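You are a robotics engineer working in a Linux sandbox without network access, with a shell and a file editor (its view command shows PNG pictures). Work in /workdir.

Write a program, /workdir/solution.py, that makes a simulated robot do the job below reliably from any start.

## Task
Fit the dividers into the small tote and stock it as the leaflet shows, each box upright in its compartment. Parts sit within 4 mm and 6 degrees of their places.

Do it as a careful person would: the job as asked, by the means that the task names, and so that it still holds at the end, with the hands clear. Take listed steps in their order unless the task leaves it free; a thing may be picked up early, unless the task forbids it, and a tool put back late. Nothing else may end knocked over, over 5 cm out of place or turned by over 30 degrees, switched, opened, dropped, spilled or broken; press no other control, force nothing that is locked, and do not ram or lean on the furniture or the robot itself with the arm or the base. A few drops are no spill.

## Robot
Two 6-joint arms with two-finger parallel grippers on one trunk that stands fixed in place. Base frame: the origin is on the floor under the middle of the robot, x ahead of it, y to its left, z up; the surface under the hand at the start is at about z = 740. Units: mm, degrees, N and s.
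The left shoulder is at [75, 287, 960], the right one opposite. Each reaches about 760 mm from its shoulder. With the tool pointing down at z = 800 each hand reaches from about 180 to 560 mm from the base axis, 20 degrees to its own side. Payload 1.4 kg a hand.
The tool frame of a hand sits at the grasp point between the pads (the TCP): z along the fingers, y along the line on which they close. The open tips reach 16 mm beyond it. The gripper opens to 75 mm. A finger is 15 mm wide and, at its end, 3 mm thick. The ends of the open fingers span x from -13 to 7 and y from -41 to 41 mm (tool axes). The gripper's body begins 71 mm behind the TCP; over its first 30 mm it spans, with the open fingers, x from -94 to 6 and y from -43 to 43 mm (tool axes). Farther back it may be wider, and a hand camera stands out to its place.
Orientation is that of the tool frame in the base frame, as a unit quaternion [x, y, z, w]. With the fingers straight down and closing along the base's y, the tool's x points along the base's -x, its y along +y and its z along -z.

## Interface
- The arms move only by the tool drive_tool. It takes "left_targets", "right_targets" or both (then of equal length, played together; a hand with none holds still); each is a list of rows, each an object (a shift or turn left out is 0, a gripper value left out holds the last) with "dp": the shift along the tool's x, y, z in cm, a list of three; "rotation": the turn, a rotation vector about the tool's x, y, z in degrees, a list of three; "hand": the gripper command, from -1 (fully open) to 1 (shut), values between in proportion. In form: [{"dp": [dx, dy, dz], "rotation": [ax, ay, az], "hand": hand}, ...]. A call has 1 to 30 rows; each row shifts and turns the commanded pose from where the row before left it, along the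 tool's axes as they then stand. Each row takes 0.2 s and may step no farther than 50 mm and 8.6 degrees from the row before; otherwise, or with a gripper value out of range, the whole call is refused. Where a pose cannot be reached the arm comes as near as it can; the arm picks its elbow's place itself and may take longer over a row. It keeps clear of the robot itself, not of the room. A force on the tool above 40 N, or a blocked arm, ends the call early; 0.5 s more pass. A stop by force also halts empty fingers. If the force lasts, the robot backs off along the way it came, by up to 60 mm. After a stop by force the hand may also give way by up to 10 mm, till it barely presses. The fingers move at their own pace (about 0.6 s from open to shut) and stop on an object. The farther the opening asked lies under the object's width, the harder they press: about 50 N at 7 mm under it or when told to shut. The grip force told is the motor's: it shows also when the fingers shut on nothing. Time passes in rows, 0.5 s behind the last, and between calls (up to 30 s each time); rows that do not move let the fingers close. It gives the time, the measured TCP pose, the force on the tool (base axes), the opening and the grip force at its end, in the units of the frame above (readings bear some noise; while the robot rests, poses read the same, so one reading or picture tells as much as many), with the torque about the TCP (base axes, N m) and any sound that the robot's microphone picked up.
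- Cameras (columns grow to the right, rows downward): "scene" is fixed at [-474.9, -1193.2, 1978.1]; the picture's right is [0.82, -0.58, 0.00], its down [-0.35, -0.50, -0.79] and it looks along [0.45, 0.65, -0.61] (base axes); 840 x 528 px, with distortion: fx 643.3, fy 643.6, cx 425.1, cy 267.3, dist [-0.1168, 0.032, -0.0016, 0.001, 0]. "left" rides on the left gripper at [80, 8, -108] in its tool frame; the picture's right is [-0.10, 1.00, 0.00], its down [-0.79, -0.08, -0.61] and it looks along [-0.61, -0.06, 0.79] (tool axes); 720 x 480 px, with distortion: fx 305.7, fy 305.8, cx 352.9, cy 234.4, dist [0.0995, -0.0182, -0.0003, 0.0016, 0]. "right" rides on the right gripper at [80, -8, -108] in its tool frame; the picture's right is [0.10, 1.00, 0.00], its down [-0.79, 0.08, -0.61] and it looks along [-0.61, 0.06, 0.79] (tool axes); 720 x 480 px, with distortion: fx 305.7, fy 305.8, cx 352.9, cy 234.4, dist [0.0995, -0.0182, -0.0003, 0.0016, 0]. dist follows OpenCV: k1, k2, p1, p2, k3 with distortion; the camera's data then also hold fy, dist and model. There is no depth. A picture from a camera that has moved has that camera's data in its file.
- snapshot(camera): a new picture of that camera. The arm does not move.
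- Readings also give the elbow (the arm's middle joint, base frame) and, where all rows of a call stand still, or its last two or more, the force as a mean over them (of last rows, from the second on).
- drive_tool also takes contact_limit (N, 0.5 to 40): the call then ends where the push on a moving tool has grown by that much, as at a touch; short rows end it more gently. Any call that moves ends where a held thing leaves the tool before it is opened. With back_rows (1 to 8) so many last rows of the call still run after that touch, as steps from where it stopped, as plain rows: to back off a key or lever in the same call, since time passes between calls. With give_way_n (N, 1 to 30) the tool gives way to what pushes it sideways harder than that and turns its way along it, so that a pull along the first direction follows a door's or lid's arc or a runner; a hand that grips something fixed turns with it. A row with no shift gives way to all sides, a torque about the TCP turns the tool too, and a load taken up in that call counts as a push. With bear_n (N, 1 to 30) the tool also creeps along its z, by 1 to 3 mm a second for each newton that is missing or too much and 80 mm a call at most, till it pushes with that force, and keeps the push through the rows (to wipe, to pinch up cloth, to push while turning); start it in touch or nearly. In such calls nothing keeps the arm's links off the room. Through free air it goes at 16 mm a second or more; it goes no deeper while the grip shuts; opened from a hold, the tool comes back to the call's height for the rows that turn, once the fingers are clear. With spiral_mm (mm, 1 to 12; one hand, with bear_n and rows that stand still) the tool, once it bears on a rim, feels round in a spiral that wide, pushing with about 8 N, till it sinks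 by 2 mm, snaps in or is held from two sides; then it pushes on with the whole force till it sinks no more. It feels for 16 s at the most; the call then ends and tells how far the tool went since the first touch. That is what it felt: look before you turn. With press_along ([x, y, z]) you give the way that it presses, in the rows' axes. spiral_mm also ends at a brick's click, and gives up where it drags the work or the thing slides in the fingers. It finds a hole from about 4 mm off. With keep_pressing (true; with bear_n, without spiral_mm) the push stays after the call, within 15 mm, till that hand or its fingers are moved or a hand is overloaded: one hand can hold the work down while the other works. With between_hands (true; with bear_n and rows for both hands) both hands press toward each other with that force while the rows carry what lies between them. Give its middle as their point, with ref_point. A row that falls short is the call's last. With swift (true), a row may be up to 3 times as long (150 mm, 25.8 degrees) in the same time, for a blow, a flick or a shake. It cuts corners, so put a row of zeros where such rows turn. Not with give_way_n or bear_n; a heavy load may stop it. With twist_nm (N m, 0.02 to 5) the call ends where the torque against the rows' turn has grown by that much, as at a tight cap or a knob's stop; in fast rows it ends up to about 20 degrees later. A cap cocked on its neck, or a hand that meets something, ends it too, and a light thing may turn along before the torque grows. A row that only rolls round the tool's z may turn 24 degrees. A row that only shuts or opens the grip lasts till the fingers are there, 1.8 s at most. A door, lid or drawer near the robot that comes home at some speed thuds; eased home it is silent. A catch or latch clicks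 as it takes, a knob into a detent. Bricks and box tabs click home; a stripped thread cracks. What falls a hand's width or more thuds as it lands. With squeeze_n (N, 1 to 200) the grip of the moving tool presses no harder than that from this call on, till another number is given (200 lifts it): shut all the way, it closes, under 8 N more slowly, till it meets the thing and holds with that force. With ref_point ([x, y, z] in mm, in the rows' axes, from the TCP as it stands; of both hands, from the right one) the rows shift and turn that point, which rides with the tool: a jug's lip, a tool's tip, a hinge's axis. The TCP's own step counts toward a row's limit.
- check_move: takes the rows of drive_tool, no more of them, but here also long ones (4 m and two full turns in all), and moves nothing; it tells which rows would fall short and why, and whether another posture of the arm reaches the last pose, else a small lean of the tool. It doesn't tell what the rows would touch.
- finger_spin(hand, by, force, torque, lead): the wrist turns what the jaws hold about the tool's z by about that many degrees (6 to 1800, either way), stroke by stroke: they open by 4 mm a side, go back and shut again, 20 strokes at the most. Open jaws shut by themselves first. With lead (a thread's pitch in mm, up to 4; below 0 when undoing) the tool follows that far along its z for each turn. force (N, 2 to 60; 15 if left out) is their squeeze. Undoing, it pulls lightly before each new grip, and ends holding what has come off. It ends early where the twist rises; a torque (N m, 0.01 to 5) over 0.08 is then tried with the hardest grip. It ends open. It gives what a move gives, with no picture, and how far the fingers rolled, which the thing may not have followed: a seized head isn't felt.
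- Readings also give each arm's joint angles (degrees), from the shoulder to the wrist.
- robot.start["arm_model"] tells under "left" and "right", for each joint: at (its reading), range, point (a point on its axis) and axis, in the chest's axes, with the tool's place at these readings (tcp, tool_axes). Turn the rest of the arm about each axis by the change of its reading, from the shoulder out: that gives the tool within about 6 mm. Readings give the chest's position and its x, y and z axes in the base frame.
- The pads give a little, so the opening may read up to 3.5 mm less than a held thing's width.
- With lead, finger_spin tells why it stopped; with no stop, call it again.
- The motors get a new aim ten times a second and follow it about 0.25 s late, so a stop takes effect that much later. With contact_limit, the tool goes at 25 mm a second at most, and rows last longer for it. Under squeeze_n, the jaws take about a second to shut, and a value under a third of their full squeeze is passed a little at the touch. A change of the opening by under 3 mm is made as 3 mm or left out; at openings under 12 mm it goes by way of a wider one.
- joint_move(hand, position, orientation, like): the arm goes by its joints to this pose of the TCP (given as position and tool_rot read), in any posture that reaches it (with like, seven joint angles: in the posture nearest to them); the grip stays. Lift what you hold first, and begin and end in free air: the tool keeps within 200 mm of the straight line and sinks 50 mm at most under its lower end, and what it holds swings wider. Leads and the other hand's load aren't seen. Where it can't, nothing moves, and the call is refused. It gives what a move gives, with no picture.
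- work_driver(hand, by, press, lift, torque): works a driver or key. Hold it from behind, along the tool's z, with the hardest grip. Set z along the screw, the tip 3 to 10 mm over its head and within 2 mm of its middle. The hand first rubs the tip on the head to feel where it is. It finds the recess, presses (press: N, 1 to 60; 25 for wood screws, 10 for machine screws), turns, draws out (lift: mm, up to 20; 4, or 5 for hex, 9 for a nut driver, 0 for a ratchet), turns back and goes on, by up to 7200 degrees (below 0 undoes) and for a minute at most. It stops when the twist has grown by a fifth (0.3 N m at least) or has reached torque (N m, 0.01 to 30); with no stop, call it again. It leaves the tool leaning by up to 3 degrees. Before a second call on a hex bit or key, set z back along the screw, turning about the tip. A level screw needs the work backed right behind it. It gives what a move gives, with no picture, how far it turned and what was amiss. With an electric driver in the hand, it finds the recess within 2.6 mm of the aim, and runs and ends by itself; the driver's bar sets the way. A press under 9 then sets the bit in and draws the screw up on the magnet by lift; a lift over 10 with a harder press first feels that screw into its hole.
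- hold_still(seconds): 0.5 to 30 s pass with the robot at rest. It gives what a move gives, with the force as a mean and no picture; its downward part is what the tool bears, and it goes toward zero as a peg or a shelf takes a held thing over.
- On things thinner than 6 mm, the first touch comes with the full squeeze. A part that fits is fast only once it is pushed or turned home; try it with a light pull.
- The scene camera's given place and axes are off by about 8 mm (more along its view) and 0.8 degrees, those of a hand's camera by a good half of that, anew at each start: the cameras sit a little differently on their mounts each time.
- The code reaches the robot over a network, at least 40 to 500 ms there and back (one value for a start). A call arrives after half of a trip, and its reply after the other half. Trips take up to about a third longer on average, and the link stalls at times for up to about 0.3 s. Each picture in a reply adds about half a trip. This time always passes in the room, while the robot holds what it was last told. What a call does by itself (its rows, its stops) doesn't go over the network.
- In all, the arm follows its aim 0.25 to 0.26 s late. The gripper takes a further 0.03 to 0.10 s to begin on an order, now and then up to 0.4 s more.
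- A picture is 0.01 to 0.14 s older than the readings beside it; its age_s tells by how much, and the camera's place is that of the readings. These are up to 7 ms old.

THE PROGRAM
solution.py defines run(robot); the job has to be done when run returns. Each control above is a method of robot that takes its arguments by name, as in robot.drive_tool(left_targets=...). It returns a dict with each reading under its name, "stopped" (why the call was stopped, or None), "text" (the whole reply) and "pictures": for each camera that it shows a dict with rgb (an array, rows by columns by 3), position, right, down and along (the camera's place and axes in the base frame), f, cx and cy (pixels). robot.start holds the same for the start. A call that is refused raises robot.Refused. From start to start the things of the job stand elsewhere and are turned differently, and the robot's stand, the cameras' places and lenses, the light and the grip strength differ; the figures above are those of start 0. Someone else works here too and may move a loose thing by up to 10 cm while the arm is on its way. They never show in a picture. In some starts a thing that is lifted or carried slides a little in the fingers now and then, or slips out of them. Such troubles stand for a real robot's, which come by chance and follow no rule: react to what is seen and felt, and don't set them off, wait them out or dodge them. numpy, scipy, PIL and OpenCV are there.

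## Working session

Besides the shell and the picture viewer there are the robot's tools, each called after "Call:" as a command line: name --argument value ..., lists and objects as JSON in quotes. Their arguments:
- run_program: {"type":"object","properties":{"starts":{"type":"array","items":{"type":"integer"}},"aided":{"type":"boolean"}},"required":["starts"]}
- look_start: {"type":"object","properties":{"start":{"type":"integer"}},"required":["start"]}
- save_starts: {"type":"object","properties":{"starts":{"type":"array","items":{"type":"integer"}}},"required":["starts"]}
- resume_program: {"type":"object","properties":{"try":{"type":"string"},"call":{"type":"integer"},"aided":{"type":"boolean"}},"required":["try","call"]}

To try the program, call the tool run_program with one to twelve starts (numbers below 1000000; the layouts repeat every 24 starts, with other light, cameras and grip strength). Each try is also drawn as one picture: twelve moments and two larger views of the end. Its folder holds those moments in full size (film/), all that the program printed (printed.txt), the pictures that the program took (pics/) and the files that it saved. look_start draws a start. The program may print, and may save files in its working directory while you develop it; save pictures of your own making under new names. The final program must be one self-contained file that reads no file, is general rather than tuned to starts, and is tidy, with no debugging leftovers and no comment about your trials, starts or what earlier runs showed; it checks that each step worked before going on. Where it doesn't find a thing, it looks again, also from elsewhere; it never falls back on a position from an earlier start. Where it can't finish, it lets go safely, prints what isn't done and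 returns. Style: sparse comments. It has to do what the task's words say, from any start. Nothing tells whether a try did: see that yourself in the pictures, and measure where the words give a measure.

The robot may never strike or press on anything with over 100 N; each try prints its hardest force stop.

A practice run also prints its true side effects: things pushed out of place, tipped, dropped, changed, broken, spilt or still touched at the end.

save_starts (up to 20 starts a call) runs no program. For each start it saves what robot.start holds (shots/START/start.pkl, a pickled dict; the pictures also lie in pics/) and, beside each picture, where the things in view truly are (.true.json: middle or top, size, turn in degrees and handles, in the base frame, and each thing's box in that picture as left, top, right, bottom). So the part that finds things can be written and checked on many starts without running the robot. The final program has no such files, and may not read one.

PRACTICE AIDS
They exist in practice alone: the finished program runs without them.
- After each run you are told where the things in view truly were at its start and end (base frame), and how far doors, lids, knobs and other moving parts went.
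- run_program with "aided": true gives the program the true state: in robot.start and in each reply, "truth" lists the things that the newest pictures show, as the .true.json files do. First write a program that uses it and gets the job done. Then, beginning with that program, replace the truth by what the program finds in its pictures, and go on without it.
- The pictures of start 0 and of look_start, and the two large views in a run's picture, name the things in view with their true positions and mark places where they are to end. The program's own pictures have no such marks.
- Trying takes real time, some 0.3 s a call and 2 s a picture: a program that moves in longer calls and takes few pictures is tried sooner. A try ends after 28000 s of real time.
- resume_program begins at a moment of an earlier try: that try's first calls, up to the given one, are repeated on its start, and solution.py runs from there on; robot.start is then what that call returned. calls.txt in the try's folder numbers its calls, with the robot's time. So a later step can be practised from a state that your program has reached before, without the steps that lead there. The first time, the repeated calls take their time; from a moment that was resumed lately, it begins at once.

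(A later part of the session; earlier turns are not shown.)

```bash
cd /workdir && cat mod/i_plan*
```

```text
# ---------------------------------------------------------------- planning

Move = collections.namedtuple("Move", "cost arm thing grasp goal handover", defaults=[False])
NO_MOVE = Move(np.inf, None, None, None, None)
EASY, HARD = 15, 40
PITCHES = (-20, -10, 0, 10, 20, 30, 37, 44, 51, 58)


def cheapest(moves):
    return min([NO_MOVE, *moves], key=lambda move: move.cost)


def grasps_from_above(pitches, alongs, levels, scale):
    """Tool poses whose fingertips reach down to the levels, and what speaks against each."""
    pitch, along, level = grid(pitches, alongs, levels).T
    tip = 15 * np.cos(np.radians(pitch)) + 6 * abs(np.sin(np.radians(pitch)))
    return shift(along, 0, level + tip) @ pointing(0, pitch), (along / scale) ** 2 + (pitch / 20) ** 2


def grasps_of(kind, any_side=False):
    """Tool poses in a thing's frame, and what speaks against each."""
    half = SHAPES[kind].half
    if kind in BOXES:
        grasps, costs = grasps_from_above((*PITCHES, 65, 71), (0, -6, -12, -17), [half[2] - 22], 6)
        more, extra = grasps_from_above(range(-90, 91, 9), [0], (-8, 6), 6)
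        extra = 3 + extra / 10
    else:
        alongs = np.arange(24 - half[0], half[0] - 22, 7)
        grasps, costs = grasps_from_above((-40, -30, *PITCHES), alongs, [half[2] - 22], 28)
        more, extra = grasps_from_above(range(-20, 41, 10), alongs[::2], (-3, -8), 28)
        more, extra = turn(X, 90) @ more, 12 + 2 * extra
    if not any_side:
        return grasps, costs
    grasps, costs = np.concatenate([grasps, more]), np.concatenate([costs, extra])
    return np.concatenate([grasps, turn(X, 180) @ grasps]), np.tile(costs, 2)


def crowding(grasps):
    """What speaks against a grasp of a divider if the other hand is to take it by the middle."""
    hand = apply(grasps, np.array([(0, 0, 0), (-94, 0, -60), (90, 0, -120)]))[..., 0]
    return (np.maximum(45 - (hand * np.sign(hand[..., :1])).min(-1), 0) / 14) ** 2


def openings_for(kind, grasp):
    """How far the fingers may open beside a thing, the widest first."""
    width = 2 * abs(grasp[..., :3, 1]) @ SHAPES[kind].half
    return np.minimum(width[..., None] + (23, 18, 14, 10), 75)


class Planner(Cell):
    def __init__(self, robot):
        super().__init__(robot)
        self.setbacks, self.errand, self.first_stands = [], None, {}

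    def place_of(self, slot):
        return self.world.tote.pose() @ slot[1]

    def occupant(self, slot):
        """The thing that stands in a slot, well or not."""
        for thing in self.world.of_kind(slot[0]):
            twist = misfit(thing.kind, thing.pose(), self.place_of(slot))
            if not thing.held and norm(twist[:3]) < 20 and norm(twist[3:]) < 25:
                return thing
        return None

    def loose(self):
        placed = [self.occupant(slot) for slot in SLOTS]
        return [thing for thing in self.world.things if thing not in placed and thing.kind in (*BOXES, *DIVIDERS)]

    def strain(self, arm, thing, T, grasps, rise, but=(), least=1, askew=0):
        """What it costs to have the thing at T, for each grasp and like turn; infinite where it cannot be."""
        tools = T @ turn(Z, askew) @ turns_of(thing.kind) @ grasps[:, None]
        rises = pose(way_out(tools)[:, :, None] * np.array([[0], [45], [rise]]))
        joints = arm.joints_for(rises @ tools[:, :, None])
        margin = joint_margin(joints).min(-1)
        able = margin > least + 2
        cost = np.where(able, np.maximum(12 - margin, 0) / 2, np.inf)
        eyes = (rises @ tools[:, :, None] @ arm.camera.local())[..., :3, 3]
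        cost += 8 * hidden(eyes, T[None, :3, 3], []).any((-2, -1))
        if self.world.over_tote(T[:3, 3]):  # an outstretched arm is unsteady
            cost[able] += (np.maximum(62 - joints[able][..., 2].min(-1), 0) / (11 if thing.kind in BOXES else 7)) ** 2
        if able.any():
            openings = openings_for(thing.kind, inverse(T) @ tools[able])[:, -1].repeat(2)
            room = arm.clearance(joints[able][:, :2].reshape(-1, 6), self.obstacles(but=[thing, *but]),
                                 openings, between=thing.solids(T)).reshape(-1, 2).min(1)
            cost[able] += np.where(room > least, np.maximum(7 - room, 0), np.inf)
        for limb, tool in self.setbacks:
            if limb is arm:
                off = inverse(tool) @ tools
                turned = 3 - np.trace(off[..., :3, :3], 0, -2, -1)
                cost += 12 * np.exp(-(norm(off[..., :3, 3]) / 30) ** 2 - 12 * turned)
        return cost

    def best_move(self, thing, goal, memo, start=None, but=(), rise=88):
        """The cheapest way to bring a thing to a goal in one hold, as if the things in but were not there.

        Without a goal, it is the best hold for a handover. A box that cannot be taken squarely is taken askew.
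        """
        start = thing.pose() if start is None else start
        any_side = thing.fallen and (start[2, 2] < 0.95 or goal is None or goal[2, 2] < 0.95)
        grasps, costs = grasps_of(thing.kind, any_side)

        def strain(arm, T, height, least=1, askew=0):
            key = (arm, thing, T.tobytes(), height, askew, any_side, *but)
            if key not in memo:
                memo[key] = self.strain(arm, thing, T, grasps, height, but, least, askew)
            return memo[key]

        best = Move(np.inf, None, thing, None, goal)
        for askew, arm in itertools.product((0, -18, 18) if thing.kind in BOXES and not any_side else [0], self.arms):
            if best.cost < abs(askew) * 2:
                break
            picks = strain(arm, start, 45, -3 if thing.fallen and thing.kind in DIVIDERS else 1, askew)
            total = picks.min(1) + abs(askew) + costs * (1 + abs(askew) / 30)
            if total.min() < best.cost:
                total += crowding(grasps) - 0.6 * costs if goal is None else strain(arm, goal, rise).min(1)
                k = np.argmin(total)
                if total[k] < best.cost:
                    grasp = turn(Z, askew) @ turns_of(thing.kind)[np.argmin(picks[k])] @ grasps[k]
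                    best = Move(total[k], arm, thing, grasp, goal)
        return best

    def best_way(self, thing, goal, memo, start=None, but=()):
        """The best move to a goal; that of a divider may go by way of the other hand."""
        move = self.best_move(thing, goal, memo, start, but)
        if thing.kind in DIVIDERS and move.cost > 22:
            pick = self.best_move(thing, None, memo, start, but)
            if pick.cost + 22 < move.cost:
                return pick._replace(cost=pick.cost + 22, goal=goal, handover=True)
        return move

    def free_spots(self, box, near, away=None, lying=False):
        """Poses on the table with room around them for a box, the handiest first."""
        spots = grid(range(200, 581, 15), range(-560, 501, 15), [TABLE + 10])
        spots = spots[self.world.on_ground(spots, 20 + 20 * lying)]
        room = gap(spots, self.obstacles(but=[box]))
        free = (room > 52 + 18 * lying) & ~self.world.over_tote(spots)
        if away is not None:
            free &= norm(spots[:, :2] - away) > 230
        spots, room = spots[free], room[free]
        spots = spots[np.argsort(norm(spots[:, :2] - near) - 3 * room + RNG.uniform(0, 120, len(spots)))][:60]
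        return (shift(spots[:, 0], spots[:, 1], TABLE + box.shape.half[0 if lying else 2])
                @ turn(Z, RNG.uniform(-180, 180, len(spots))) @ turn(Y, 90 * lying))

    def relay(self, box, goal, stops, memo):
        """The first of two moves that bring a box to its goal by way of one of the stops."""
        found = []
        for stop in stops:
            first = self.best_move(box, stop, memo)
            cost = first.cost + 9 + (self.best_move(box, goal, memo, stop).cost if first.arm else 0)
            found += [first._replace(cost=cost)] * int(cost < np.inf)
            if len(found) > 5:
                break
        return cheapest(found)

    def detour(self, box, goal, memo):
        """The first move of a way over the table; a lying box may have to be turned before it can be stood up."""
        near = (goal + box.pose())[:2, 3] * [0.3, 0.5]
        stops = self.free_spots(box, near)
        best = self.relay(box, goal, stops, memo)
        for stop in stops[:8 * box.fallen]:
            best = best if best.arm else self.relay(box, stop, self.free_spots(box, near, lying=True)[:30], memo)
        return best

    def unblock(self, thing, goal, memo):
        """A move that takes away the box that hinders a thing most."""
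        def cost(but):
            return self.best_way(thing, None if thing.fallen else goal, memo, but=but).cost

        spot, found = thing.pose()[:2, 3], []
        for box in self.loose():
            if box.kind in BOXES and box is not thing and min(norm(box.pose()[:2, 3] - [spot, goal[:2, 3]])) < 220:
                if cost([box]) + 6 < cost([]):
                    away = cheapest(self.best_move(box, stop, memo)
                                    for stop in self.free_spots(box, box.pose()[:2, 3], spot)[:12])
                    found.append(away._replace(cost=away.cost + cost([box]) + 6 + HARD * thing.fallen))
        return cheapest(found)

    def assign(self, slots, memo):
        """A direct move for each of the slots; what has fallen is not left out."""
        moves = []
        for kind in dict.fromkeys(kind for kind, _ in slots):
            goals = [self.place_of(slot) for slot in slots if slot[0] == kind]
            things = [thing for thing in self.loose() if thing.kind == kind]
            table = [[self.best_way(thing, goal, memo) for thing in things] for goal in goals]
            moves += min(([row[k] for row, k in zip(table, order)]
                          for order in itertools.permutations(range(len(things)), min(len(goals), len(things)))),
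                         key=lambda chosen: sum(min(move.cost, HARD) - 2 * HARD * move.thing.fallen for move in chosen))
        return moves

    def plan(self, slots):
        """The next move: for what has fallen, or else for the slot that is hardest to fill."""
        memo = {}
        for move in sorted(self.assign(slots, memo), key=lambda move: (not move.thing.fallen, -move.cost)):
            if move.cost > EASY:
                move = cheapest([move, self.unblock(move.thing, move.goal, memo),
                                 self.detour(move.thing, move.goal, memo) if move.thing.kind in BOXES else NO_MOVE])
            if move.arm:
                return move
        return NO_MOVE

    def plan_drag(self, kind, slots):
        """A small move of a stand, by one of its dividers, that brings them all within easy reach; else NO_MOVE."""
        dividers = self.world.in_stand(kind)
        (place, half), memo, others = self.world.stands[kind], {}, self.obstacles(but=[kind, *dividers])
        first = nearest_turn(kind, place, self.first_stands.setdefault(kind, place))
        points = np.vstack([apply(place, grid(*[np.linspace(-1, 1, 9)] * 2, [1]) * half)]
                           + [apply(divider.pose(), divider.shape.edges[::3, 0]) for divider in dividers])

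        def cost_after(D, divider):
            return min(self.best_way(divider, self.place_of(slot), memo, D @ divider.pose(), dividers).cost
                       for slot in slots)

        dividers.sort(key=lambda divider: -cost_after(np.eye(4), divider))
        best = NO_MOVE._replace(cost=min(cost_after(np.eye(4), dividers[0]), 99) - 10 if dividers else 0)
        for _ in range(100 * (best.cost > 5)):
            twist = np.array([*turn(Z, RNG.uniform(0, 360))[:3, 0] * RNG.uniform(10, 38), 0, 0, RNG.uniform(-22, 22)])
            way = place @ from_twist(np.linspace(0.2, 1, 5)[:, None] * twist) @ inverse(place)
            total = to_twist(inverse(first) @ way[-1] @ place)
            if (norm(total[:3]) > 40 or abs(total[5]) > 24
                    or gap(apply(way, points), others).min() < min(8, gap(points, others).min())):
                continue
            cost = 0
            for divider in dividers:
                if cost < best.cost:
                    cost = max(cost, cost_after(way[-1], divider) + norm(twist) / 20)
            for divider in dividers * int(cost < best.cost):
                move = self.best_move(divider, way[-1] @ divider.pose(), memo, but=dividers, rise=45)
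                if cost + move.cost / 5 < best.cost:
                    best = move._replace(cost=cost + move.cost / 5)
        return best if best.arm else NO_MOVE

    def plan_handover(self, giver, goal):
        """The joints at which one arm offers its divider, and the grasp in which the other takes it."""
        divider, taker, solids, count = giver.held, giver.partner, self.obstacles(), 4000
        grasps, costs = grasps_of(divider.kind)
        costs = np.minimum(costs + self.strain(taker, divider, goal, grasps, 88).min(1),
                           HARD + 0.4 * costs + crowding(grasps))
        grasps = (turns_of(divider.kind) @ grasps[np.argsort(costs), None]).reshape(-1, 4, 4)
        back = shift(z=(0, -65))
        tools = (pose(RNG.uniform((240, -140, 900), (460, 140, 1050), (count, 3)))
                 @ pointing(RNG.uniform(-180, 180, count), RNG.uniform(0, 100, count))
                 @ turn(Z, RNG.uniform(-120, 120, count)))
        offers = giver.joints_for(tools[:, None] @ back)
        margins = joint_margin(offers).min(1)
        offered, offers, margins = tools[margins > 12] @ divider.local(), offers[margins > 12], margins[margins > 12]
        for grasp in grasps:
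            takes = taker.joints_for((offered @ grasp)[:, None] @ back)
            margin = np.minimum(margins, joint_margin(takes).min(1)) * ((offered @ grasp)[:, 2, 3] > CRUISE + 25)
            for k in np.argsort(-1 * (margin > 12) * (np.minimum(margin, 25) + 10 * offered[:, 2, 2]))[:3]:
                if (margin[k] > 12
                        and taker.clearance(takes[k], solids, 26, between=divider.solids(offered[k]),
                                            other=giver.bulk(offers[k, 0], loaded=False)).min() > 8
                        and giver.clearance(offers[k], solids, 75, other=taker.bulk(takes[k, 0])).min() > 0
                        and giver.clearance(offers[k, 0], [*solids, slab(828)], load=giver.load())[0] > 10):
                    return offers[k, 0], grasp
        raise Mishap(f"no way is found to hand the {divider.name} over")
```

```bash
cd /workdir && cat mod/j_do*
```

```text
# ---------------------------------------------------------------- handling

RIM = 35 - FLOOR


class Handler(Planner):
    def steer(self, arm, target, error, tries, watchers=(), leash=10, free=True):
        """Corrects the tool toward target() until the pictures put error() at 1 or less; False if it stays far off."""
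        def astray():
            return norm((target() - arm.pose())[:3, 3]) > leash

        for _ in range(tries):
            for _ in range(2):
                if error() > 0.8 and not astray():
                    arm.settle(target(), free)
            for watcher in (*watchers, arm):
                self.look(watcher)
            note("steer", round(error(), 2), to_twist(inverse(target()) @ arm.pose()))
            if error() <= 1 or astray():
                break
        return error() < 2.5 and not astray()

    def widest(self, arm, thing, T, tool):
        """The widest opening that leaves the fingers some room beside the thing at T, and that room."""
        openings = openings_for(thing.kind, inverse(T) @ tool)
        rooms = arm.clearance([arm.reach(tool)] * len(openings), self.obstacles(but=[thing]), openings,
                              between=thing.solids(T))
        return openings[np.argmax(np.minimum(rooms, 4) > min(rooms.max(), 4) - 0.3)], rooms.max()

    @staticmethod
    def grips(arm, thing):
        """Whether the fingers press on something as wide as the thing."""
        facing = abs(arm.pose()[:3, 1] @ thing.pose()[:3, :3])
        width = 2 * thing.shape.half[np.argmax(facing)]
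        widest = 2 * thing.shape.half @ facing if thing.kind in BOXES else width
        return arm.grip_force > 2 and (width - 5 < arm.opening < widest + 3 if width > 10 else 0.8 < arm.opening < 3.2)

    def holding(self, arm):
        return arm.held is not None and self.grips(arm, arm.held)

    def approach(self, arm, thing, grasp):
        """Brings the open fingers round a thing."""
        kind, planned = thing.kind, thing.pose()

        def target(off=0):
            strayed = norm(to_twist(inverse(planned) @ thing.pose()))
            if thing not in self.world.of_kind(kind) or strayed > (25 if thing.held else 8):
                raise Mishap(f"the {thing.name} is not where it was")
            return pose(off * way_out(thing.pose() @ grasp)) @ thing.pose() @ grasp

        def error():
            return max(abs(to_twist(inverse(target()) @ arm.pose())) / (3, 1.8, 2.5, 1.2, 1.5, 1.2))

        arm.set_opening(self.widest(arm, thing, planned, target())[0])
        tool = target()
        self.setbacks.append((arm, tool))  # until the hand has got there
        self.travel(arm, arm.reach(arm.raised(tool, max(CRUISE - tool[2, 3], 45) + 20 * thing.held, way_out(tool))))
        if not self.find(arm, thing):
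            if not thing.held:
                self.world.lose(thing)
            raise Mishap(f"the {thing.name} is not seen at its place")
        self.setbacks.pop()
        if self.widest(arm, thing, thing.pose(), target())[1] < -1 - 4 * thing.fallen:
            raise Mishap(f"there is no room to take the {thing.name}")
        arm.glide(target(28))
        self.look(arm)
        arm.glide(target())
        if not self.steer(arm, target, error, 3, leash=12):
            self.setbacks.append((arm, target()))
            raise Mishap(f"the fingers do not get round the {thing.name}")

    def grip(self, arm, thing, grasp):
        self.approach(arm, thing, grasp)
        seen = inverse(arm.pose()) @ thing.pose()
        arm.set_opening(0, squeeze_n=20 if arm.opening > 50 else 200)
        note("grip", arm.opening)
        if not self.grips(arm, thing):
            self.setbacks.append((arm, arm.pose()))
            raise Mishap(f"the {thing.name} is not in the grip")
        self.world.take_up(arm, thing, seen)

    def check_hold(self, arm):
        """Finds in pictures how the load sits in the fingers; the other hand's camera helps out if need be."""
        thing = arm.held
        for slack, helped in (((1.5, 1.5, 0.15), False), ((3, 3, 0.3), False), ((0, 0), True), ((8, 8, 0.5), True)):
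            if not self.holding(arm):
                break
            thing.loosen(thing.leeway(*slack))
            arm.doubt(0.5 * (slack[0] > 3))
            seen = thing in (self.inspect(thing.corners(), [arm.partner]) if helped else self.look(arm))
            note("hold", arm.opening, to_twist(inverse(thing.local())), helped)
            if helped:
                self.park(arm.partner)
            if seen:
                return
        raise Mishap(f"the {thing.name} has slipped")

    def check_tote(self, arm):
        """Makes sure of the tote before a load goes down into it."""
        if not self.in_view(self.world.tote):
            before, seen = self.world.tote.pose(), self.inspect_tote(arm.partner)
            note("CHECK tote", self.world.tote in seen)
            self.park(arm.partner)
            if self.world.tote not in seen or norm(to_twist(inverse(before) @ self.world.tote.pose())) > 6:
                raise Mishap("the tote is not where it was")

    def hoist(self, arm):
        """Lifts the load until it clears everything that stands on the table."""
        arm.lift(max(TABLE + 112 - arm.held.corners()[:, 2].min(), 0))
        self.check_hold(arm)

    def let_go(self, arm, T):
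        opening = self.widest(arm, arm.held, T, arm.pose())[0]
        self.world.set_free(arm, T)
        arm.set_opening(opening)
        arm.withdraw()
        self.look(arm)

    def facing(self, arm, goal):
        """The like turn of a goal that suits the arm's present hold best, or None."""
        thing = arm.held
        cost = self.strain(arm, thing, goal, inverse(thing.local())[None], 80, least=-2)[0]
        return goal @ turns_of(thing.kind)[np.argmin(cost)] if cost.min() < np.inf else None

    def follower(self, goal):
        """A function that gives the goal, which moves with the tote if it lies in it."""
        local = inverse(self.world.tote.pose()) @ goal
        return (lambda: self.world.tote.pose() @ local) if self.world.over_tote(goal[:3, 3]) else (lambda: goal)

    def set_box(self, arm, goal, from_above=True):
        box, place = arm.held, self.follower(goal)

        def tool(rise):
            return shift(z=rise) @ place() @ inverse(box.local())

        def miss(rise):
            """The twist from the place to the box, along the table's axes."""
            middle = pose(place()[:3, 3])
            return to_twist(inverse(shift(z=rise) @ middle) @ box.pose() @ inverse(place()) @ middle)

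        def stage(rise, tolerance, tries, speed, leash=10):
            arm.glide(tool(rise), speed)
            box.loosen(box.leeway(0.4, 0.4, 0.04))
            if not self.steer(arm, lambda: tool(rise), lambda: max(abs(miss(rise)) / tolerance), tries, leash=leash):
                raise Mishap(f"the {box.name} does not go down to its place")

        if from_above:
            hover = arm.raised(tool(RIM + 14), 32)
            self.travel(arm, arm.reach(hover))
            arm.settle(hover)
            self.check_hold(arm)
            if self.world.over_tote(goal[:3, 3]):
                self.check_tote(arm)
            stage(RIM + 7, (2, 2, 3, 1.5, 1.5, 2), 4, 15, leash=25)
            if self.world.over_tote(goal[:3, 3]):
                self.check_tote(arm)
            stage(RIM - 18, (2.5, 2.5, 4, 1.5, 1.5, 2), 2, 6)
        stage(3.5, (1, 1.2, 2, 1, 1, 1.5), 4, 12)
        note("down", miss(0))
        self.let_go(arm, pose(place()[:3, 3]) @ from_twist(miss(0) * ON_TABLE) @ pose(rotation=place()[:3, :3]))
        note("SET", misfit(box.kind, box.pose(), place()))

    def watch(self, arm, place):
        """Brings the other hand's camera to where it sees both ends of the divider and of its place."""
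        divider, watcher = arm.held, arm.partner
        half = divider.shape.half[0]
        marks = apply(place, np.vstack([grid((-half, half), [0], RIM + np.array([-22, 8, 38])),
                                        grid((-half - 6, half + 6), (-25, 25), [38])]))

        def worth(eyes, visible):
            sight = eyes - marks.mean(0)
            return visible.mean(1) ** 6 * (1 - norm(sight) / 800) * (0.4 + abs(sight @ place[:3, 1]) / norm(sight))

        sweep = np.vstack([arm.bulk(), arm.bulk(arm.reach(place @ inverse(divider.local())))])
        self.travel(watcher, self.viewpoint(watcher, marks, worth, (150, 380), sweep, 8000)[0])
        divider.loosen(divider.leeway(1, 1, 0.15))
        if not self.find(watcher, divider):
            raise Mishap(f"the {divider.name} is not seen over the tote")

    def insert(self, arm, goal):
        """Tips one end of a divider in, slides it to the wall, levels it and lowers it home."""
        divider, watcher, place = arm.held, arm.partner, self.follower(goal)
        half, tip = divider.shape.half[0], 7 if divider.kind == "long" else 11
        above = (RIM + 5 + tip, tip, -2)

        def tipped(end, rise, dip=0, slide=0):
            return place() @ shift(end * slide, 0, rise - 30) @ turn(Y, end * np.degrees(dip / half)) @ shift(z=30)

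        def ease(end):
            outward = end * place()[:3, 0] @ unit(place()[:3, 3] - arm.stand.anchor[:3, 3])
            return min(joint_margin(arm.joints_for(tipped(end, *above) @ inverse(divider.local()))), 8) + 2 * outward

        low = max((-1, 1), key=ease)

        def tool(*where):
            return tipped(low, *where) @ inverse(divider.local())

        def ends(*where):
            """Where the two bottom corners are from their places, the low one first."""
            corners = np.array([[low * half, 0, -30], [-low * half, 0, -30]])
            misses = apply(divider.pose(), corners) - apply(tipped(low, *where), corners)
            return misses @ place()[:3, :3] * [low, 1, 1]

        def go(*where, free=False):
            arm.glide(tool(*where), 8, free=free)
            self.world.jostle()
            divider.loosen((0.4, 0.2, 0.4, 0.2, 0.4, 0.1))

        def stage(where, tolerance, tries, free=False):
            go(*where, free=free)
            arrived = self.steer(arm, lambda: tool(*where), lambda: (abs(ends(*where)) / tolerance).max(),
                                 tries, [watcher], 25 if free else 11, free)
            note("ends", where, ends(*where).ravel())
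            if not arrived or not self.in_view(self.world.tote):
                raise Mishap(f"the {divider.name} does not go into its slots")

        self.travel(arm, arm.reach(arm.raised(tool(*above), 18)))
        self.check_hold(arm)
        self.check_tote(arm)
        self.watch(arm, place())
        stage(above, (1.2, 1.5, 2.5), 5, free=True)
        for press in (2.5, 4, 6):
            stage((RIM + 1, tip, -2), (1.8, 2, 3), 2)
            stage((RIM + 1, tip, 0.5), (1.5, 1.5, 2.5), 2)
            go(RIM - 12, 0, press)
            self.look(watcher)
            self.look(arm)
            note("level", press, ends(RIM - 12).ravel())
            if ends(RIM - 12)[:, 2].max() < 6:
                break
            go(RIM + 3, tip)
        else:
            raise Mishap(f"the {divider.name} stays on the rim")
        stage((36, 0, 0), (4, 1.5, 4), 2)
        stage((12, 0, 0), (4, 3, 4), 2)
        stage((-2, 0, 0), (4, 3, 3.5), 2)
        note("home", ends(0).ravel())
        self.let_go(arm, divider.pose())
        self.look(watcher)
        note("SEATED", ends(0).ravel())

    def hand_over(self, giver, goal):
        """Passes a divider to the other arm, and returns that."""
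        divider, taker = giver.held, giver.partner
        self.park(taker)
        offer, grasp = self.plan_handover(giver, goal)
        note("HANDOVER", offer, to_twist(grasp))
        self.travel(giver, offer)
        self.check_hold(giver)
        self.grip(taker, divider, grasp)
        giver.set_opening(min(giver.opening + 24, 75))
        giver.withdraw()
        self.park(giver)
        return taker

    def drag(self, move):
        """Moves a stand over the table by one of its dividers."""
        arm, divider, start = move.arm, move.thing, move.thing.pose()
        riders = [thing for thing in self.world.in_stand(divider.kind) if thing is not divider]
        self.take(move)
        before = divider.pose()
        try:
            goal = move.goal @ inverse(start) @ arm.pose()
            arm.glide(goal, 4)
            arm.settle(goal)
        finally:
            twist = to_twist(inverse(start) @ divider.pose() @ inverse(before) @ start) * ON_TABLE
            D = start @ from_twist(twist) @ inverse(start)
            note("dragged", twist, to_twist(inverse(start) @ move.goal))
            for rider in riders:
                rider.attach(None, D @ rider.pose(), (3, 3, 0.1, 0.05, 0.05, 3))
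            place, half = self.world.stands[divider.kind]
            self.world.stands[divider.kind] = D @ place, half
            self.let_go(arm, D @ start)

    def take(self, move):
        self.park(move.arm.partner)
        self.grip(move.arm, move.thing, move.grasp)

    def nudge(self, move):
        """Sets a box right within its compartment."""
        self.take(move)
        self.set_box(move.arm, nearest_turn(move.thing.kind, move.thing.pose(), move.goal), from_above=False)

    def deliver(self, thing, place, handover=False):
        """Brings a held thing to place(), with a few tries."""
        for tries_left in (2, 1, 0):
            try:
                self.hoist(thing.parent)
                for _ in range(3 * (thing.kind in DIVIDERS)):
                    if handover or self.facing(thing.parent, place()) is None:
                        self.hoist(self.hand_over(thing.parent, place()))
                        handover = False
                goal = self.facing(thing.parent, place())
                if goal is None:
                    raise Mishap(f"the {thing.name} cannot be brought to its place in this hold")
                return (self.set_box if thing.kind in BOXES else self.insert)(thing.parent, goal)
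            except Mishap:
                note("RETRY", _tb.format_exc().splitlines()[-1])
                if not (tries_left and thing.held and self.holding(thing.parent)):
                    raise
                self.clear(thing.parent.partner)

    def carry(self, move):
        self.errand = self.follower(move.goal)
        self.take(move)
        self.deliver(move.thing, self.errand, move.handover)

    def put_down(self, arm):
        """Sets a box that could not be delivered on a free spot of the table."""
        box, near = arm.held, arm.pose()[:2, 3] * [0.7, 1]
        for spot in (*self.free_spots(box, near), *self.free_spots(box, near, lying=True)):
            if self.facing(arm, spot) is not None:
                return self.deliver(box, lambda: spot)
        raise Mishap(f"there is no place to put the {box.name} down")

    def clear(self, arm):
        """Opens a hand that bears no load, and takes it away from what it touched."""
        if arm.grip_force > 2:
            arm.set_opening(min(arm.opening + 16, 75))
        load = arm.partner.held
        if arm.pose()[2, 3] < CRUISE or load and gap(arm.pose()[:3, 3], load.solids()) < 30:
            arm.withdraw()


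# ---------------------------------------------------------------- the job

class Job(Handler):
    def __init__(self, robot):
        super().__init__(robot)
        self.drags, self.corrections, self.studied = collections.Counter(), collections.Counter(), set()
        self.inspected, self.focus = False, None

    def note_stands(self):
        for kind in DIVIDERS:
            poses = np.array([divider.pose() for divider in self.world.in_stand(kind)])
            if len(poses) == COUNTS[kind]:
                self.world.stands[kind] = (pose([*poses[:, :2, 3].mean(0), TABLE + 11], poses[0, :3, :3]),
                                           np.array([68, 22 * len(poses) - 8, 11]))

    def well_placed(self, slot, limit=2.1):
        thing = self.occupant(slot)
        if thing is None:
            return False
        twist = misfit(thing.kind, thing.pose(), self.place_of(slot))
        if thing.kind in BOXES:
            return norm(twist[:3]) < limit and norm(twist[3:]) < 1.5 * limit
        return abs(twist[1]) < max(limit, 3.2) and twist[2] + abs(np.radians(twist[4])) * thing.shape.half[0] < 4

    def correct(self, slot):
        """Sets right what stands askew in a slot; False if there is nothing to do or it has been tried enough."""
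        thing = self.occupant(slot)
        if thing is None or self.well_placed(slot) or self.corrections[thing] >= 3:
            return False
        self.corrections[thing] += 0.25
        for arm in sorted(self.arms, key=lambda arm: arm.sign * thing.pose()[1, 3]):
            self.park(arm.partner)
            self.inspect(apply(thing.pose(), thing.shape.half * CORNERS[1::2] * [1, 1, 1.1]), [arm])
            if thing is not self.occupant(slot) or self.well_placed(slot):
                return True
        self.corrections[thing] += 0.75
        self.focus, move = thing.pose(), self.best_move(thing, self.place_of(slot), {})
        note("CORRECT", thing.kind, move.cost, misfit(thing.kind, thing.pose(), move.goal))
        if move.arm:
            (self.nudge if thing.kind in BOXES else self.carry)(move)
        return True

    def fill(self, slots):
        kind = slots[0][0]
        move = self.plan_drag(kind, slots) if kind in self.world.stands and self.drags[kind] < 3 else NO_MOVE
        if move.arm:
            note("DRAG", kind, move.arm.side, move.cost, to_twist(move.grasp), move.goal[:3, 3])
            self.focus = move.thing.pose()
            self.drag(move)
            self.drags[kind] += 1
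            return
        move = self.plan(slots)
        if not move.arm:
            wanted = [thing for thing in self.loose() if thing.kind in dict(slots)]
            self.focus = RNG.choice([self.world.tote, *wanted]).pose()
            raise Mishap(f"no way is found to bring a {name_of(kind)} to its place")
        note("MOVE", move.thing.kind, move.arm.side, move.cost, to_twist(move.grasp), to_twist(move.thing.pose()), move.goal[:3, 3], move.handover)
        self.focus = move.thing.pose()
        self.carry(move)

    def study(self, thing):
        """Looks at a fallen thing from several sides, to learn how it lies and which end is its top."""
        self.studied.add(thing)
        for look in range(4):
            if thing in self.world.things and (look < 1 or thing.top_proof < 8):
                self.inspect(thing.corners())

    def advance(self):
        """Does the next thing; False when nothing is left to do."""
        if self.world.missing() or not self.world.surveyed:
            self.survey()
            if self.world.missing():
                raise Mishap("not found: " + ", ".join(map(name_of, self.world.missing())))
        for thing in self.world.things:
            if thing.fallen and thing not in self.studied:
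                self.study(thing)
                return True
        self.note_stands()
        for step in STEPS:
            empty = [slot for slot in step if not self.occupant(slot)]
            if not any(map(self.correct, step)):
                if not empty:
                    continue
                self.fill(empty)
            self.inspected = False
            return True
        if self.inspected:
            return False
        for arm in self.arms:
            self.park(arm.partner)
            self.inspect_tote(arm)
        self.inspected = True
        return True

    def recover(self):
        """Empties the hands, takes them clear and looks at the place of the mishap."""
        for arm in self.arms:
            if arm.held and not self.holding(arm):
                self.focus = arm.held.pose()
                self.world.lose(arm.held)
                arm.held = None
                self.look(arm)
            if not arm.held:
                self.clear(arm)
        for arm in self.arms:
            if arm.held and arm.held.kind in BOXES:
                self.put_down(arm)
            elif arm.held:
                self.deliver(arm.held, self.errand, handover=True)
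        if self.focus is not None:
            middle, self.focus = self.focus[:3, 3] * [1, 1, 0], None
            self.inspect(middle + grid((-90, 90), (-90, 90), [TABLE + 40]), ranges=(250, 400))

    def wind_up(self):
        """Lowers and lets go what is still held, and takes both arms clear."""
        for arm in sorted(self.arms, key=lambda arm: arm.held is not None):
            if self.holding(arm):
                with contextlib.suppress(Mishap):
                    arm.glide(shift(z=TABLE + 1 - arm.held.corners()[:, 2].min()) @ arm.pose(), 5, contact_limit=10)
            arm.held = None
            with contextlib.suppress(Mishap):
                self.clear(arm)
                self.park(arm)

    def do(self):
        for arm in self.arms:
            self.world.see(arm, self.robot.start["pictures"][arm.side])
        troubled, patience, best = False, 10, 0
        while patience > 0:
            try:
                if troubled:
                    self.recover()
                troubled, patience = False, patience - 0.25
                if not self.advance():
                    break
                filled = sum(self.occupant(slot) is not None for slot in SLOTS)
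                if filled > best:
                    patience, best = 10, filled
            except Exception as mishap:
                note("MISHAP", mishap, "" if isinstance(mishap, Mishap) else "BUG " + _tb.format_exc())
                print(mishap)
                troubled, patience = True, patience - 1
        self.wind_up()
        undone = [name_of(slot[0]) for slot in SLOTS if not (self.world.of_kind("tote") and self.well_placed(slot, 4))]
        print("Not in place: " + ", ".join(undone) if undone else "The tote is divided and stocked.")


def run(robot):
    Job(robot).do()
```

```bash
cd /workdir && cat mod/a_geom* mod/b_kin* mod/c_shapes* mod/g_arm*
```

```text
"""Fits the dividers into the small tote and stocks it as the leaflet shows.

Units are mm and degrees. Poses are 4x4 matrices; a twist is (shift, rotation vector).
One Kalman filter holds the errors of both arms and the poses of all things; each
picture of a hand camera corrects it by fitting the things' edges.
"""
import collections
import contextlib
import copy
import itertools

import cv2
import numpy as np
from scipy.spatial.transform import Rotation

RNG = np.random.default_rng(0)
X, Y, Z = np.eye(3)


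# ---------------------------------------------------------------- geometry

def norm(v):
    return np.linalg.norm(v, axis=-1)


def unit(v):
    return v / (norm(v)[..., None] + 1e-12)


def skew(v):
    return np.cross(np.eye(3), np.asarray(v, float)[..., None, :])


def pose(position=(0, 0, 0), rotation=np.eye(3)):
    T = np.zeros(np.broadcast_shapes(np.shape(position)[:-1], np.shape(rotation)[:-2]) + (4, 4))
    T[..., :3, :3], T[..., :3, 3], T[..., 3, 3] = rotation, position, 1
    return T


def shift(x=0, y=0, z=0):
    return pose(np.stack(np.broadcast_arrays(x, y, z), -1))


def turn(axis, angle):
    a, K = np.radians(angle)[..., None, None], skew(axis)
    return pose(rotation=np.eye(3) + np.sin(a) * K + (1 - np.cos(a)) * K @ K)


def from_twist(v):
    v = np.asarray(v, float)
    return pose(v[..., :3], Rotation.from_rotvec(v[..., 3:], degrees=True).as_matrix())


def to_twist(T):
    return np.concatenate([T[..., :3, 3], Rotation.from_matrix(T[..., :3, :3]).as_rotvec(degrees=True)], -1)


def inverse(T):
    R = np.swapaxes(T[..., :3, :3], -1, -2)
    return pose(-(R @ T[..., :3, 3:])[..., 0], R)


def apply(T, points):
    return points @ np.swapaxes(T[..., :3, :3], -1, -2) + T[..., None, :3, 3]


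def adjoint(T):
    R = T[:3, :3]
    return np.block([[R, np.radians(skew(T[:3, 3]) @ R)], [np.zeros((3, 3)), R]])


def wrap(angle, period):
    return (angle + period / 2) % period - period / 2


def grid(*axes):
    return np.array(list(itertools.product(*axes)), float)


def spread(a, b, step):
    """Points along the line from a to b, clear of its ends."""
    a, b = np.asarray(a, float), np.asarray(b, float)
    n = max(1, round(norm(b - a) / step))
    return a + (np.arange(n)[:, None] + 0.5) / n * (b - a)


# ---------------------------------------------------------------- the arms' build

LOW = np.array([-148, -88, 22, -88, 2, -118.0])
HIGH = np.array([173, 118, 175, 88, 178, 118.0])
TCP = shift(44, 0, 166.3)
FRICTION = np.array([0.27, 0.85, 0.62, 0.5, 0.38, 0.35])
AXES = np.array([Z, Y, Y, Y, X, Z])
MASSES = [(1.3, (0, 0, 132)), (1.0, (-30, 0, 122)), (0.45, (0, 0, 37)), (0.35, (0, 0, 0)), (0.7, (8, 0, 70))]
# What the robot keeps clear of by its own readings: its plate, its column and the arms' feet.
TRUNK = [(shift(30, 0, 830), np.array([139, 440, 36])), (shift(0, 0, 1200), np.array([65, 65, 500])),
         *[(shift(60, y, 930), np.array([68, 68, 70])) for y in (-300, 300)]]


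def joint_axes(sign):
    return AXES * np.array([sign, 1, 1, 1, sign, sign])[:, None]


def link_frames(sign, q):
    """The frames behind each joint; sign is 1 for the right arm and -1 for the left."""
    steps = [(60, -300 * sign, 960), (20, 0, 0), (0, 0, 264), (-60, 0, 245), (0, 0, 74), (0, 0, 0)]
    q = q - np.array([0, 0, 0, 0, 90, 0])
    T, frames = np.eye(4), []
    for j, axis in enumerate(joint_axes(sign)):
        T = T @ pose(steps[j]) @ turn(axis, q[..., j])
        frames.append(T)
    return np.stack(frames, -3)


def with_tool(frames):
    return np.concatenate([frames, frames[..., 5:, :, :] @ TCP], -3)


def forward(sign, q):
    return link_frames(sign, q)[..., 5, :, :] @ TCP


def solve_joints(sign, T):
    """Joint angles for a tool pose, elbow up; NaN out of reach."""
    wrist = (T @ inverse(TCP))[..., :3, 3] - [60, -300 * sign, 960]
    swing = np.degrees(np.arctan2(wrist[..., 1], wrist[..., 0]))
    M = turn(Z, -swing) @ T
    lean = np.arctan2(M[..., 0, 2], M[..., 2, 2]) % (2 * np.pi)
    out = norm(wrist[..., :2]) - 20 - 74 * np.sin(lean)
    up = wrist[..., 2] - 74 * np.cos(lean)
    upper, fore = 264, np.hypot(60, 245)
    cos = (out ** 2 + up ** 2 - upper ** 2 - fore ** 2) / (2 * upper * fore)
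    bend = np.arccos(np.where(abs(cos) < 1, cos, np.nan))
    shoulder = np.arctan2(out, up) - np.arctan2(fore * np.sin(bend), upper + fore * np.cos(bend))
    elbow = bend + np.arctan2(60, 245)
    return np.degrees(np.stack([
        sign * np.radians(swing), shoulder, elbow, lean - shoulder - elbow,
        np.pi / 2 - sign * np.arcsin(np.clip(M[..., 1, 2], -1, 1)),
        sign * np.arctan2(M[..., 1, 0], M[..., 1, 1])], -1))


def joint_margin(q):
    """Degrees to the nearest joint limit, or half the mm of reach that are left."""
    slack = 516 * (1 - np.cos(np.radians(q[..., 2] - 13.8) / 2)) - 1.3
    return np.nan_to_num(np.minimum(np.minimum(q - LOW, HIGH - q).min(-1), slack / 2), nan=-99)


def joint_twists(sign, frames):
    """The twist of the tool for one degree of each joint, as columns."""
    axes = (frames[:, :3, :3] @ joint_axes(sign)[..., None])[..., 0]
    return np.hstack([np.radians(np.cross(frames[:, :3, 3], axes)), axes]).T


def gravity_torques(sign, q):
    frames = link_frames(sign, q)
    axes = (frames[..., :3, :3] @ joint_axes(sign)[..., None])[..., 0]
    torques = np.zeros(np.shape(q))
    for link, (mass, middle) in enumerate(MASSES, 1):
        levers = apply(frames[..., link, :, :], np.array([middle])) - frames[..., :link + 1, :3, 3]
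        torques[..., :link + 1] += (np.cross(levers, -9.81e-3 * mass * Z) * axes[..., :link + 1, :]).sum(-1)
    return torques


def pointing(yaw, pitch):
    """Tool orientation: straight down, then tipped by pitch toward yaw."""
    return turn(Z, yaw) @ turn(Y, 180 - np.asarray(pitch, float))


# ---------------------------------------------------------------- shapes

TABLE = 740
WORK_AREA = np.array([[110, -780], [920, 700]])


class Shape:
    """Solids that block and hide, edge points to fit, skin points whose tint tells the kind,
    and marks without that tint, which tell top from bottom."""

    def __init__(self, size, tint, edges, skin, solids=None, marks=(), step=5):
        self.half = np.array(size, float) / 2
        self.tint = tint
        self.solids = solids or [(np.eye(4), self.half)]
        rows = [(p, unit(b - a), n, m) for a, b, n, m in edges for p in spread(a, b, step)]
        self.edges = np.array(rows)  # point, direction and the normals of the two faces
        self.ranges = np.tile([0, 800], (len(rows), 1))  # from how far each shows clearly
        self.skin, self.marks = (np.array(points, float).reshape(-1, 2, 3) for points in (skin, marks))  # with normals
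        self.top = self.skin[self.skin[:, 1, 2] > 0.1, 0]

    def squeezed(self, opening):
        shape = copy.deepcopy(self)
        shape.edges[:, 0, 1] *= max(opening + 0.3, 50.3) / (2 * self.half[1])
        return shape


CORNERS = grid((-1, 1), (-1, 1), (-1, 1))
BEVEL = (0.4, 0.4, 0.5)  # how much smaller a box looks for its rounded edges


def block_edges(size):
    half = np.array(size) / 2
    return [((s * u + t * v - w) * half, (s * u + t * v + w) * half, s * u, t * v)
            for u, v, w in ((X, Y, Z), (Y, Z, X), (Z, X, Y)) for s in (-1, 1) for t in (-1, 1)]


def on_block(size, count):
    """Points on all faces of a block, with their normals."""
    return np.array([((s * w + a * u + b * v) * size / 2, s * w) for u, v, w in ((X, Y, Z), (Y, Z, X), (Z, X, Y))
                     for s in (-1, 1) for a, b in grid(*[np.linspace(-0.8, 0.8, count)] * 2)])


def outline(T, width, depth):
    ring = apply(T, np.array([[-1, -1, 0], [1, -1, 0], [1, 1, 0], [-1, 1, 0]]) * [width / 2, depth / 2, 0])
    return [(ring[k - 1], ring[k], T[:3, 2], T[:3, 2]) for k in range(4)]


def box_shape(colour, standing):
    """A standing box goes without its bottom edges, which the stripe printed above them mimics."""
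    height = BOXES[colour]
    size = np.array([52, 52, height])
    stripe = [(26 * n + a * np.cross(n, Z) + (8 - height / 2) * Z, n)
              for n in (X, Y, -X, -Y) for a in range(-20, 21, 10)]
    edges = [edge for edge in block_edges(size - BEVEL) if edge[1][2] > 0 or not standing]
    return Shape(size, "rose" if colour in ("pink", "red") else colour, edges, on_block(size, 4), marks=stripe)


def divider_shape(tint, length):
    size = (length, 3, 60)
    return Shape(size, tint, block_edges(size),
                 [(p, Z) for p in spread((-length / 2, 0, 30), (length / 2, 0, 30), 7)])


def lying_shape(tint, length, slots, slot_side):
    """A divider that shows a face."""
    def on_faces(xs, zs):
        return [((x, 1.5 * side, z), side * Y) for x, z, side in grid(xs, zs, (-1, 1))]

    size = (length, 3, 60)
    return Shape(size, tint, block_edges(size), on_faces(np.linspace(-0.46, 0.46, 12) * length, (-24, -8, 8, 24)),
                 marks=on_faces(slots, slot_side * np.arange(6, 27, 4)))


def tote_shape():
    walls = [(shift(x=s * 101), np.array([4, 155, 35])) for s in (-1, 1)]
    walls += [(shift(y=s * 151), np.array([105, 4, 35])) for s in (-1, 1)]
    walls += [(shift(x, y, -3), np.array([7, 4, 32])) for x, y in grid((-32.8, 32.8), (-143, 143))]
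    rim = [edge for inset in (0, 8.5, 14.9) for edge in outline(shift(z=34.5), 210 - inset, 310 - inset)]
    skin = [((x, y, 35), Z) for x, y in grid(np.linspace(-85, 85, 5), np.linspace(-135, 135, 7))]
    shape = Shape((210, 310, 70), "grey", rim, skin, walls)
    # From near, the groove in the rim is sharp and the rounded inner edge is not.
    inset = (shape.half - abs(shape.edges[:, 0]))[:, :2].min(1)
    shape.ranges[(inset > 2) & (inset < 6), 1] = shape.ranges[inset > 6, 0] = 210
    return shape


def leaflet_shape():
    face = shift(z=-128) @ turn(Y, -60) @ shift(x=154.5)
    prop = shift(x=190, z=-128) @ turn(Y, -120) @ shift(x=95)
    skin = [(p, face[:3, 2]) for p in apply(face, grid(np.linspace(-140, 140, 7), np.linspace(-200, 200, 9), [0]))]
    solids = [(face @ shift(z=-2), np.array([150.5, 211, 2])), (prop, np.array([95, 211, 2]))]
    return Shape((300, 422, 256), "white", outline(face, 301, 422), skin, solids)


def fingers_shape():
    """The outline of the open fingers as the hand's camera sees it."""
    line = np.array([(-31.3, 37.5, -19), (-18.9, 37.5, 0), (-6.1, 37.5, 14.8), (5.25, 37.5, 14.8),
                     (5.25, 40.2, 14.8), (6.65, 44.2, -13.9), (7.7, 56.2, -45)])
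    edges = [(a * mirror, b * mirror, X, X) for mirror in ((1, 1, 1), (1, -1, 1)) for a, b in zip(line, line[1:])]
    return Shape((1, 1, 1), None, edges, [], step=2)


DIVIDERS = ("long", "short")
BOXES = {"blue": 96, "pink": 94, "red": 92, "orange": 88, "purple": 86, "green": 84}
SHAPES = {colour: box_shape(colour, True) for colour in BOXES}
SHAPES.update({"tote": tote_shape(), "leaflet": leaflet_shape(), "fingers": fingers_shape(),
               "long": divider_shape("yellow", 292), "short": divider_shape("streak", 192)})
FALLEN = {**SHAPES, **{colour: box_shape(colour, False) for colour in BOXES},
          "long": lying_shape("yellow", 292, (-74.25, 0, 74.25), 1),
          "short": lying_shape("white", 192, (-32.8, 32.8), -1)}

# The leaflet's plan in the tote's frame (x away from the robot, y to its left), in its order of steps.
FLOOR = -31
ROWS = [(65.7, ("blue", "blue", "pink", "red")),
        (0, ("orange", "purple", None, "red")),
        (-65.7, ("orange", "purple", "green", "green"))]
STEPS = [[("long", shift(x, 0, FLOOR + 30) @ turn(Z, 90)) for x in (32.8, -32.8)],
         [("short", shift(0, y, FLOOR + 30)) for y in (-74.25, 0, 74.25)]]
STEPS += [[(colour, shift(x, y, FLOOR + BOXES[colour] / 2))
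           for colour, y in zip(colours, (111.4, 37.1, -37.1, -111.4)) if colour] for x, colours in ROWS]
SLOTS = [slot for step in STEPS for slot in step]


def name_of(kind):
    return kind + (" box" if kind in BOXES else " divider" if kind in DIVIDERS else "")


def turns_of(kind):
    return turn(Z, np.arange(0, 360, 90 if kind in BOXES else 180))


def nearest_turn(kind, T, goal):
    """The one among the like turns of a goal that lies nearest to T."""
    goals = goal @ turns_of(kind)
    return goals[np.argmax(np.trace(inverse(goals) @ T, 0, 1, 2))]


def misfit(kind, T, goal):
    return to_twist(inverse(goal) @ nearest_turn(kind, goal, T))


def finger_points(opening, side):
    """Points on the skin of one finger, in the tool frame."""
    levels = [(15, -7, 3), (8, -13, 4), (0, -19, 5), (-7, -24, 6), (-14, -29, 7), (-26, -40, 12),
              (-38, -58, 17), (-52, -94, 24), (-64, -94, 26)]
    shut = np.array([(x, side * y, z) for z, far, thick in levels
                     for x in np.linspace(7, far, 2 + (7 - far) // 14) for y in (0, thick)])
    return shut + side * np.asarray(opening)[..., None, None] / 2 * Y


# ---------------------------------------------------------------- moving

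DITHER = np.outer([*np.linspace(2.4, 0.7, 20) * (-1) ** np.arange(20), 0], FRICTION * [1, 1, -1, 1, 1, 1])
SAG = 1.4 * FRICTION * [0, 1, 1, 0, 0, 0]  # by how much shoulder and elbow may hang on their way
CRUISE = 868
PARKED = np.array([-35, -12, 105, 70, 90, 0.0])


def way_out(T):
    """The direction in which open fingers come and go: upward along their pads, or else straight back."""
    straight = (abs(T[..., 2, 1:2]) > 0.5) | (T[..., 2, 3:] > CRUISE)
    return np.where(straight, -T[..., :3, 2], unit(Z - T[..., 2, 1:2] * T[..., :3, 1]))


class Mishap(Exception):
    """A step did not go as planned; the job takes stock and goes on."""


class Arm(Limb):
    def __init__(self, robot, state, side):
        super().__init__(state, side, robot.start)
        self.robot, self.grip_force, self.partner, self.sees = robot, 0, None, set()
        self.aim, self.bias, self.rows_since_sync = self.q, np.zeros(6), np.inf

    def read(self, reply):
        for arm in (self, self.partner):
            arm.moved_to(arm.joints_read(reply))
            arm.opening, arm.grip_force = reply[arm.side + "_opening"], reply[arm.side + "_finger_force"]

    def send(self, rows, **options):
        for k in range(0, len(rows), 30):
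            try:
                reply = self.robot.drive_tool(**{self.side + "_targets": rows[k:k + 30]}, **options)
                self.read(reply)
                trouble = reply["stopped"] or next((key for key in reply if "out of reach" in key), None)
            except self.robot.Refused as refusal:
                trouble = f"refused: {refusal}"
            if trouble:
                self.aim, self.bias, self.rows_since_sync = self.q, np.zeros(6), np.inf
                raise Mishap(f"{self.side} arm: {trouble}")
        self.rows_since_sync += len(rows)

    def resync(self):
        """Makes the commanded pose known: rows only add to it, and their errors add up."""
        T = forward(self.sign, self.aim)
        with contextlib.suppress(self.robot.Refused):
            self.read(self.robot.joint_move(hand=self.side, position=T[:3, 3].tolist(),
                                            orientation=Rotation.from_matrix(T[:3, :3]).as_quat().tolist(),
                                            like=np.insert(self.aim, 2, 0).tolist()))
            self.rows_since_sync = 0

    def drive(self, waypoints, speed=40, **options):
        """Goes through joint waypoints, in rows of at most speed mm."""
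        if self.rows_since_sync == np.inf:
            self.resync()
        path = [self.aim]
        for q in waypoints:
            way = forward(self.sign, np.linspace(path[-1], q, 9))
            steps = to_twist(inverse(way[:-1]) @ way[1:])
            count = 8 * max(norm(steps[:, :3]).max() / speed, norm(steps[:, 3:]).max() / min(speed / 5, 8))
            path += list(np.linspace(path[-1], q, 1 + max(1, int(np.ceil(count))))[1:])
        poses = forward(self.sign, np.array(path))
        self.aim = path[-1]
        self.send([{"dp": (step[:3] / 10).tolist(), "rotation": step[3:].tolist()}
                   for step in to_twist(inverse(poses[:-1]) @ poses[1:])], **options)

    def set_opening(self, opening, **options):
        self.send([{"hand": float(np.clip(1 - opening / 37.5, -1, 1))}, {}], **options)

    def reach(self, T):
        q = self.joints_for(T)
        if np.min(joint_margin(q)) < -0.5:
            raise Mishap(f"out of the {self.side} arm's reach")
        return q

    def raised(self, T, height, direction=Z):
        """The pose off T by that height, or as far as the arm reaches."""
        rises = pose(np.outer(np.linspace(0, height, 25), direction)) @ T
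        return rises[np.cumprod(joint_margin(self.joints_for(rises[1:])) > 2).sum()]

    def glide(self, T, speed=15, dither=DITHER, free=True, **options):
        """Goes in a straight line, leading each joint by its friction, and comes to rest there."""
        start = self.pose()
        twist = to_twist(inverse(start) @ T)
        count = int(np.ceil(max(norm(twist[:3]) / speed, norm(twist[3:]) * 5 / speed, 1)))
        line = np.vstack([self.q, self.reach(start @ from_twist(np.arange(1, count + 1)[:, None] / count * twist))])
        lead = FRICTION * np.clip(np.diff(line, axis=0) / 0.2, -1, 1) * 0.8
        self.drive([*(line[1:] + lead + self.bias), *(line[-1] + self.bias + dither)], **options)
        if len(dither) and free:
            self.learn(line[-1])

    def settle(self, T, free=True):
        """Shakes the joints free of their friction at a pose nearby."""
        q = self.reach(T)
        self.drive(q + self.bias + DITHER)
        if free:
            self.learn(q)

    def learn(self, q):
        """Takes a miss in free air into the bias; less of what mere friction may explain."""
        def limited(change, most):
            twist = to_twist(inverse(forward(self.sign, q)) @ forward(self.sign, q + change))
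            return change * most / max(norm(twist[:3]), 6 * norm(twist[3:]), most)

        miss = limited(q - self.q, 18)
        self.bias = limited(self.bias + 0.9 * miss - 0.45 * np.clip(miss, -0.4 * FRICTION, 0.4 * FRICTION), 35)

    def lift(self, height, direction=Z, speed=15):
        self.glide(self.raised(self.pose(), height, direction), speed, DITHER[:0])

    def withdraw(self):
        """Takes the open fingers away from what stands between them; straight up if that way is barred."""
        self.bias, direction = np.zeros(6), way_out(self.pose())
        try:
            self.lift(26, direction, 8)
            self.lift(max(CRUISE - self.pose()[2, 3], 35), direction)
        except Mishap:
            note("WITHDRAW barred")
            self.lift(max(CRUISE + 10 - self.pose()[2, 3], 20), Z, 8)

    def clearance(self, q, solids, opening=None, load=None, between=(), other=None):
        """The room in mm around the arm at each row of joints; the fingers may touch the solids between them."""
        q, opening = np.atleast_2d(q), self.opening if opening is None else opening
        fingers = [finger_points(opening, side) for side in (-1, 1)]
        slight = np.concatenate(fingers if load is None else [*fingers, load], -2)
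        true, read = self.frames(q), with_tool(link_frames(self.sign, q))
        centres, points = self.ball_centres(true), apply(true[:, 6], slight)
        radii, hand = self.balls[:, 3] + np.where(self.links < 3, 10, 4), self.links > 2
        rooms = [np.minimum(gap(centres, [*solids, *between]), centres[..., 2] - TABLE) - radii,
                 np.minimum(gap(points, solids, 35), points[..., 2] - TABLE),
                 gap(self.ball_centres(read)[:, hand], TRUNK) - radii[hand] + 10,
                 gap(apply(read[:, 6], slight), TRUNK, 35)]
        if other is not None:
            rooms.append((norm(centres[:, :, None] - other[:, :3]) - other[:, 3]).min(2) - radii - 15)
            rooms.append((norm(points[:, ::3, None] - other[:, :3]) - other[:, 3]).min(2) - 15)
        return np.hstack(rooms).min(1)

    def load(self):
        return apply(self.held.local(), thinned(FALLEN[self.held.kind].edges[:, 0], 110)) if self.held else None

    def bulk(self, q=None, loaded=True):
        """Balls (x, y, z, radius) that take in the arm and, with the smallest radius, its fingers and load."""
        frames = self.frames(self.q if q is None else q)
        slight = np.vstack([finger_points(self.opening, side)[::4] for side in (-1, 1)]
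                           + ([self.load()[::2]] if self.held and loaded else []))
        return np.vstack([np.column_stack([self.ball_centres(frames), self.balls[:, 3]]),
                          np.column_stack([apply(frames[6], slight), np.full(len(slight), 4)])])

    def route(self, goal, solids, other):
        """Joint waypoints that keep the arm and its load clear on the way to the goal, or None."""
        def room(q):
            return np.min([self.clearance(q + sag, solids, load=self.load(), other=other) for sag in (0, SAG)], 0)

        ends = np.array([self.q, goal])
        tools, rooms = self.pose(ends), room(ends)

        def free(a, b):
            way = np.linspace(a, b, 2 + int(abs(b - a).max() / 3))
            off = norm(self.pose(way)[:, None, :3, 3] - tools[:, :3, 3])
            return (room(way) >= np.minimum((rooms - 3 + 0.15 * off).min(1), 22)).all()

        if free(self.q, goal):
            return [goal]
        inward = (self.stand.anchor[:3, 3] - tools[:, :3, 3]) * [1, 1, 0]
        for attempt in [*range(200)] * 2:
            raised = pose(inward * RNG.uniform(-0.002 * attempt, min(0.02 * attempt, 0.5), (2, 1))
                          + Z * RNG.uniform(20, 60 + 2 * attempt, (2, 1)))
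            vias = self.joints_for(raised @ tools) + RNG.normal(size=(2, 6)) * max(attempt - 30, 0) / 8
            vias = np.clip(vias, LOW + 4, HIGH - 4)
            if joint_margin(vias).min() > 3 and free(self.q, vias[0]) and free(vias[1], goal):
                middle = vias.mean(0) + (PARKED - vias.mean(0)) * [0, 1, 1, 0, 0, 0] * RNG.uniform(0.2, 1)
                if free(*vias):
                    return [*vias, goal]
                if free(vias[0], middle) and free(middle, vias[1]):
                    return [vias[0], middle, vias[1], goal]
        return None
```

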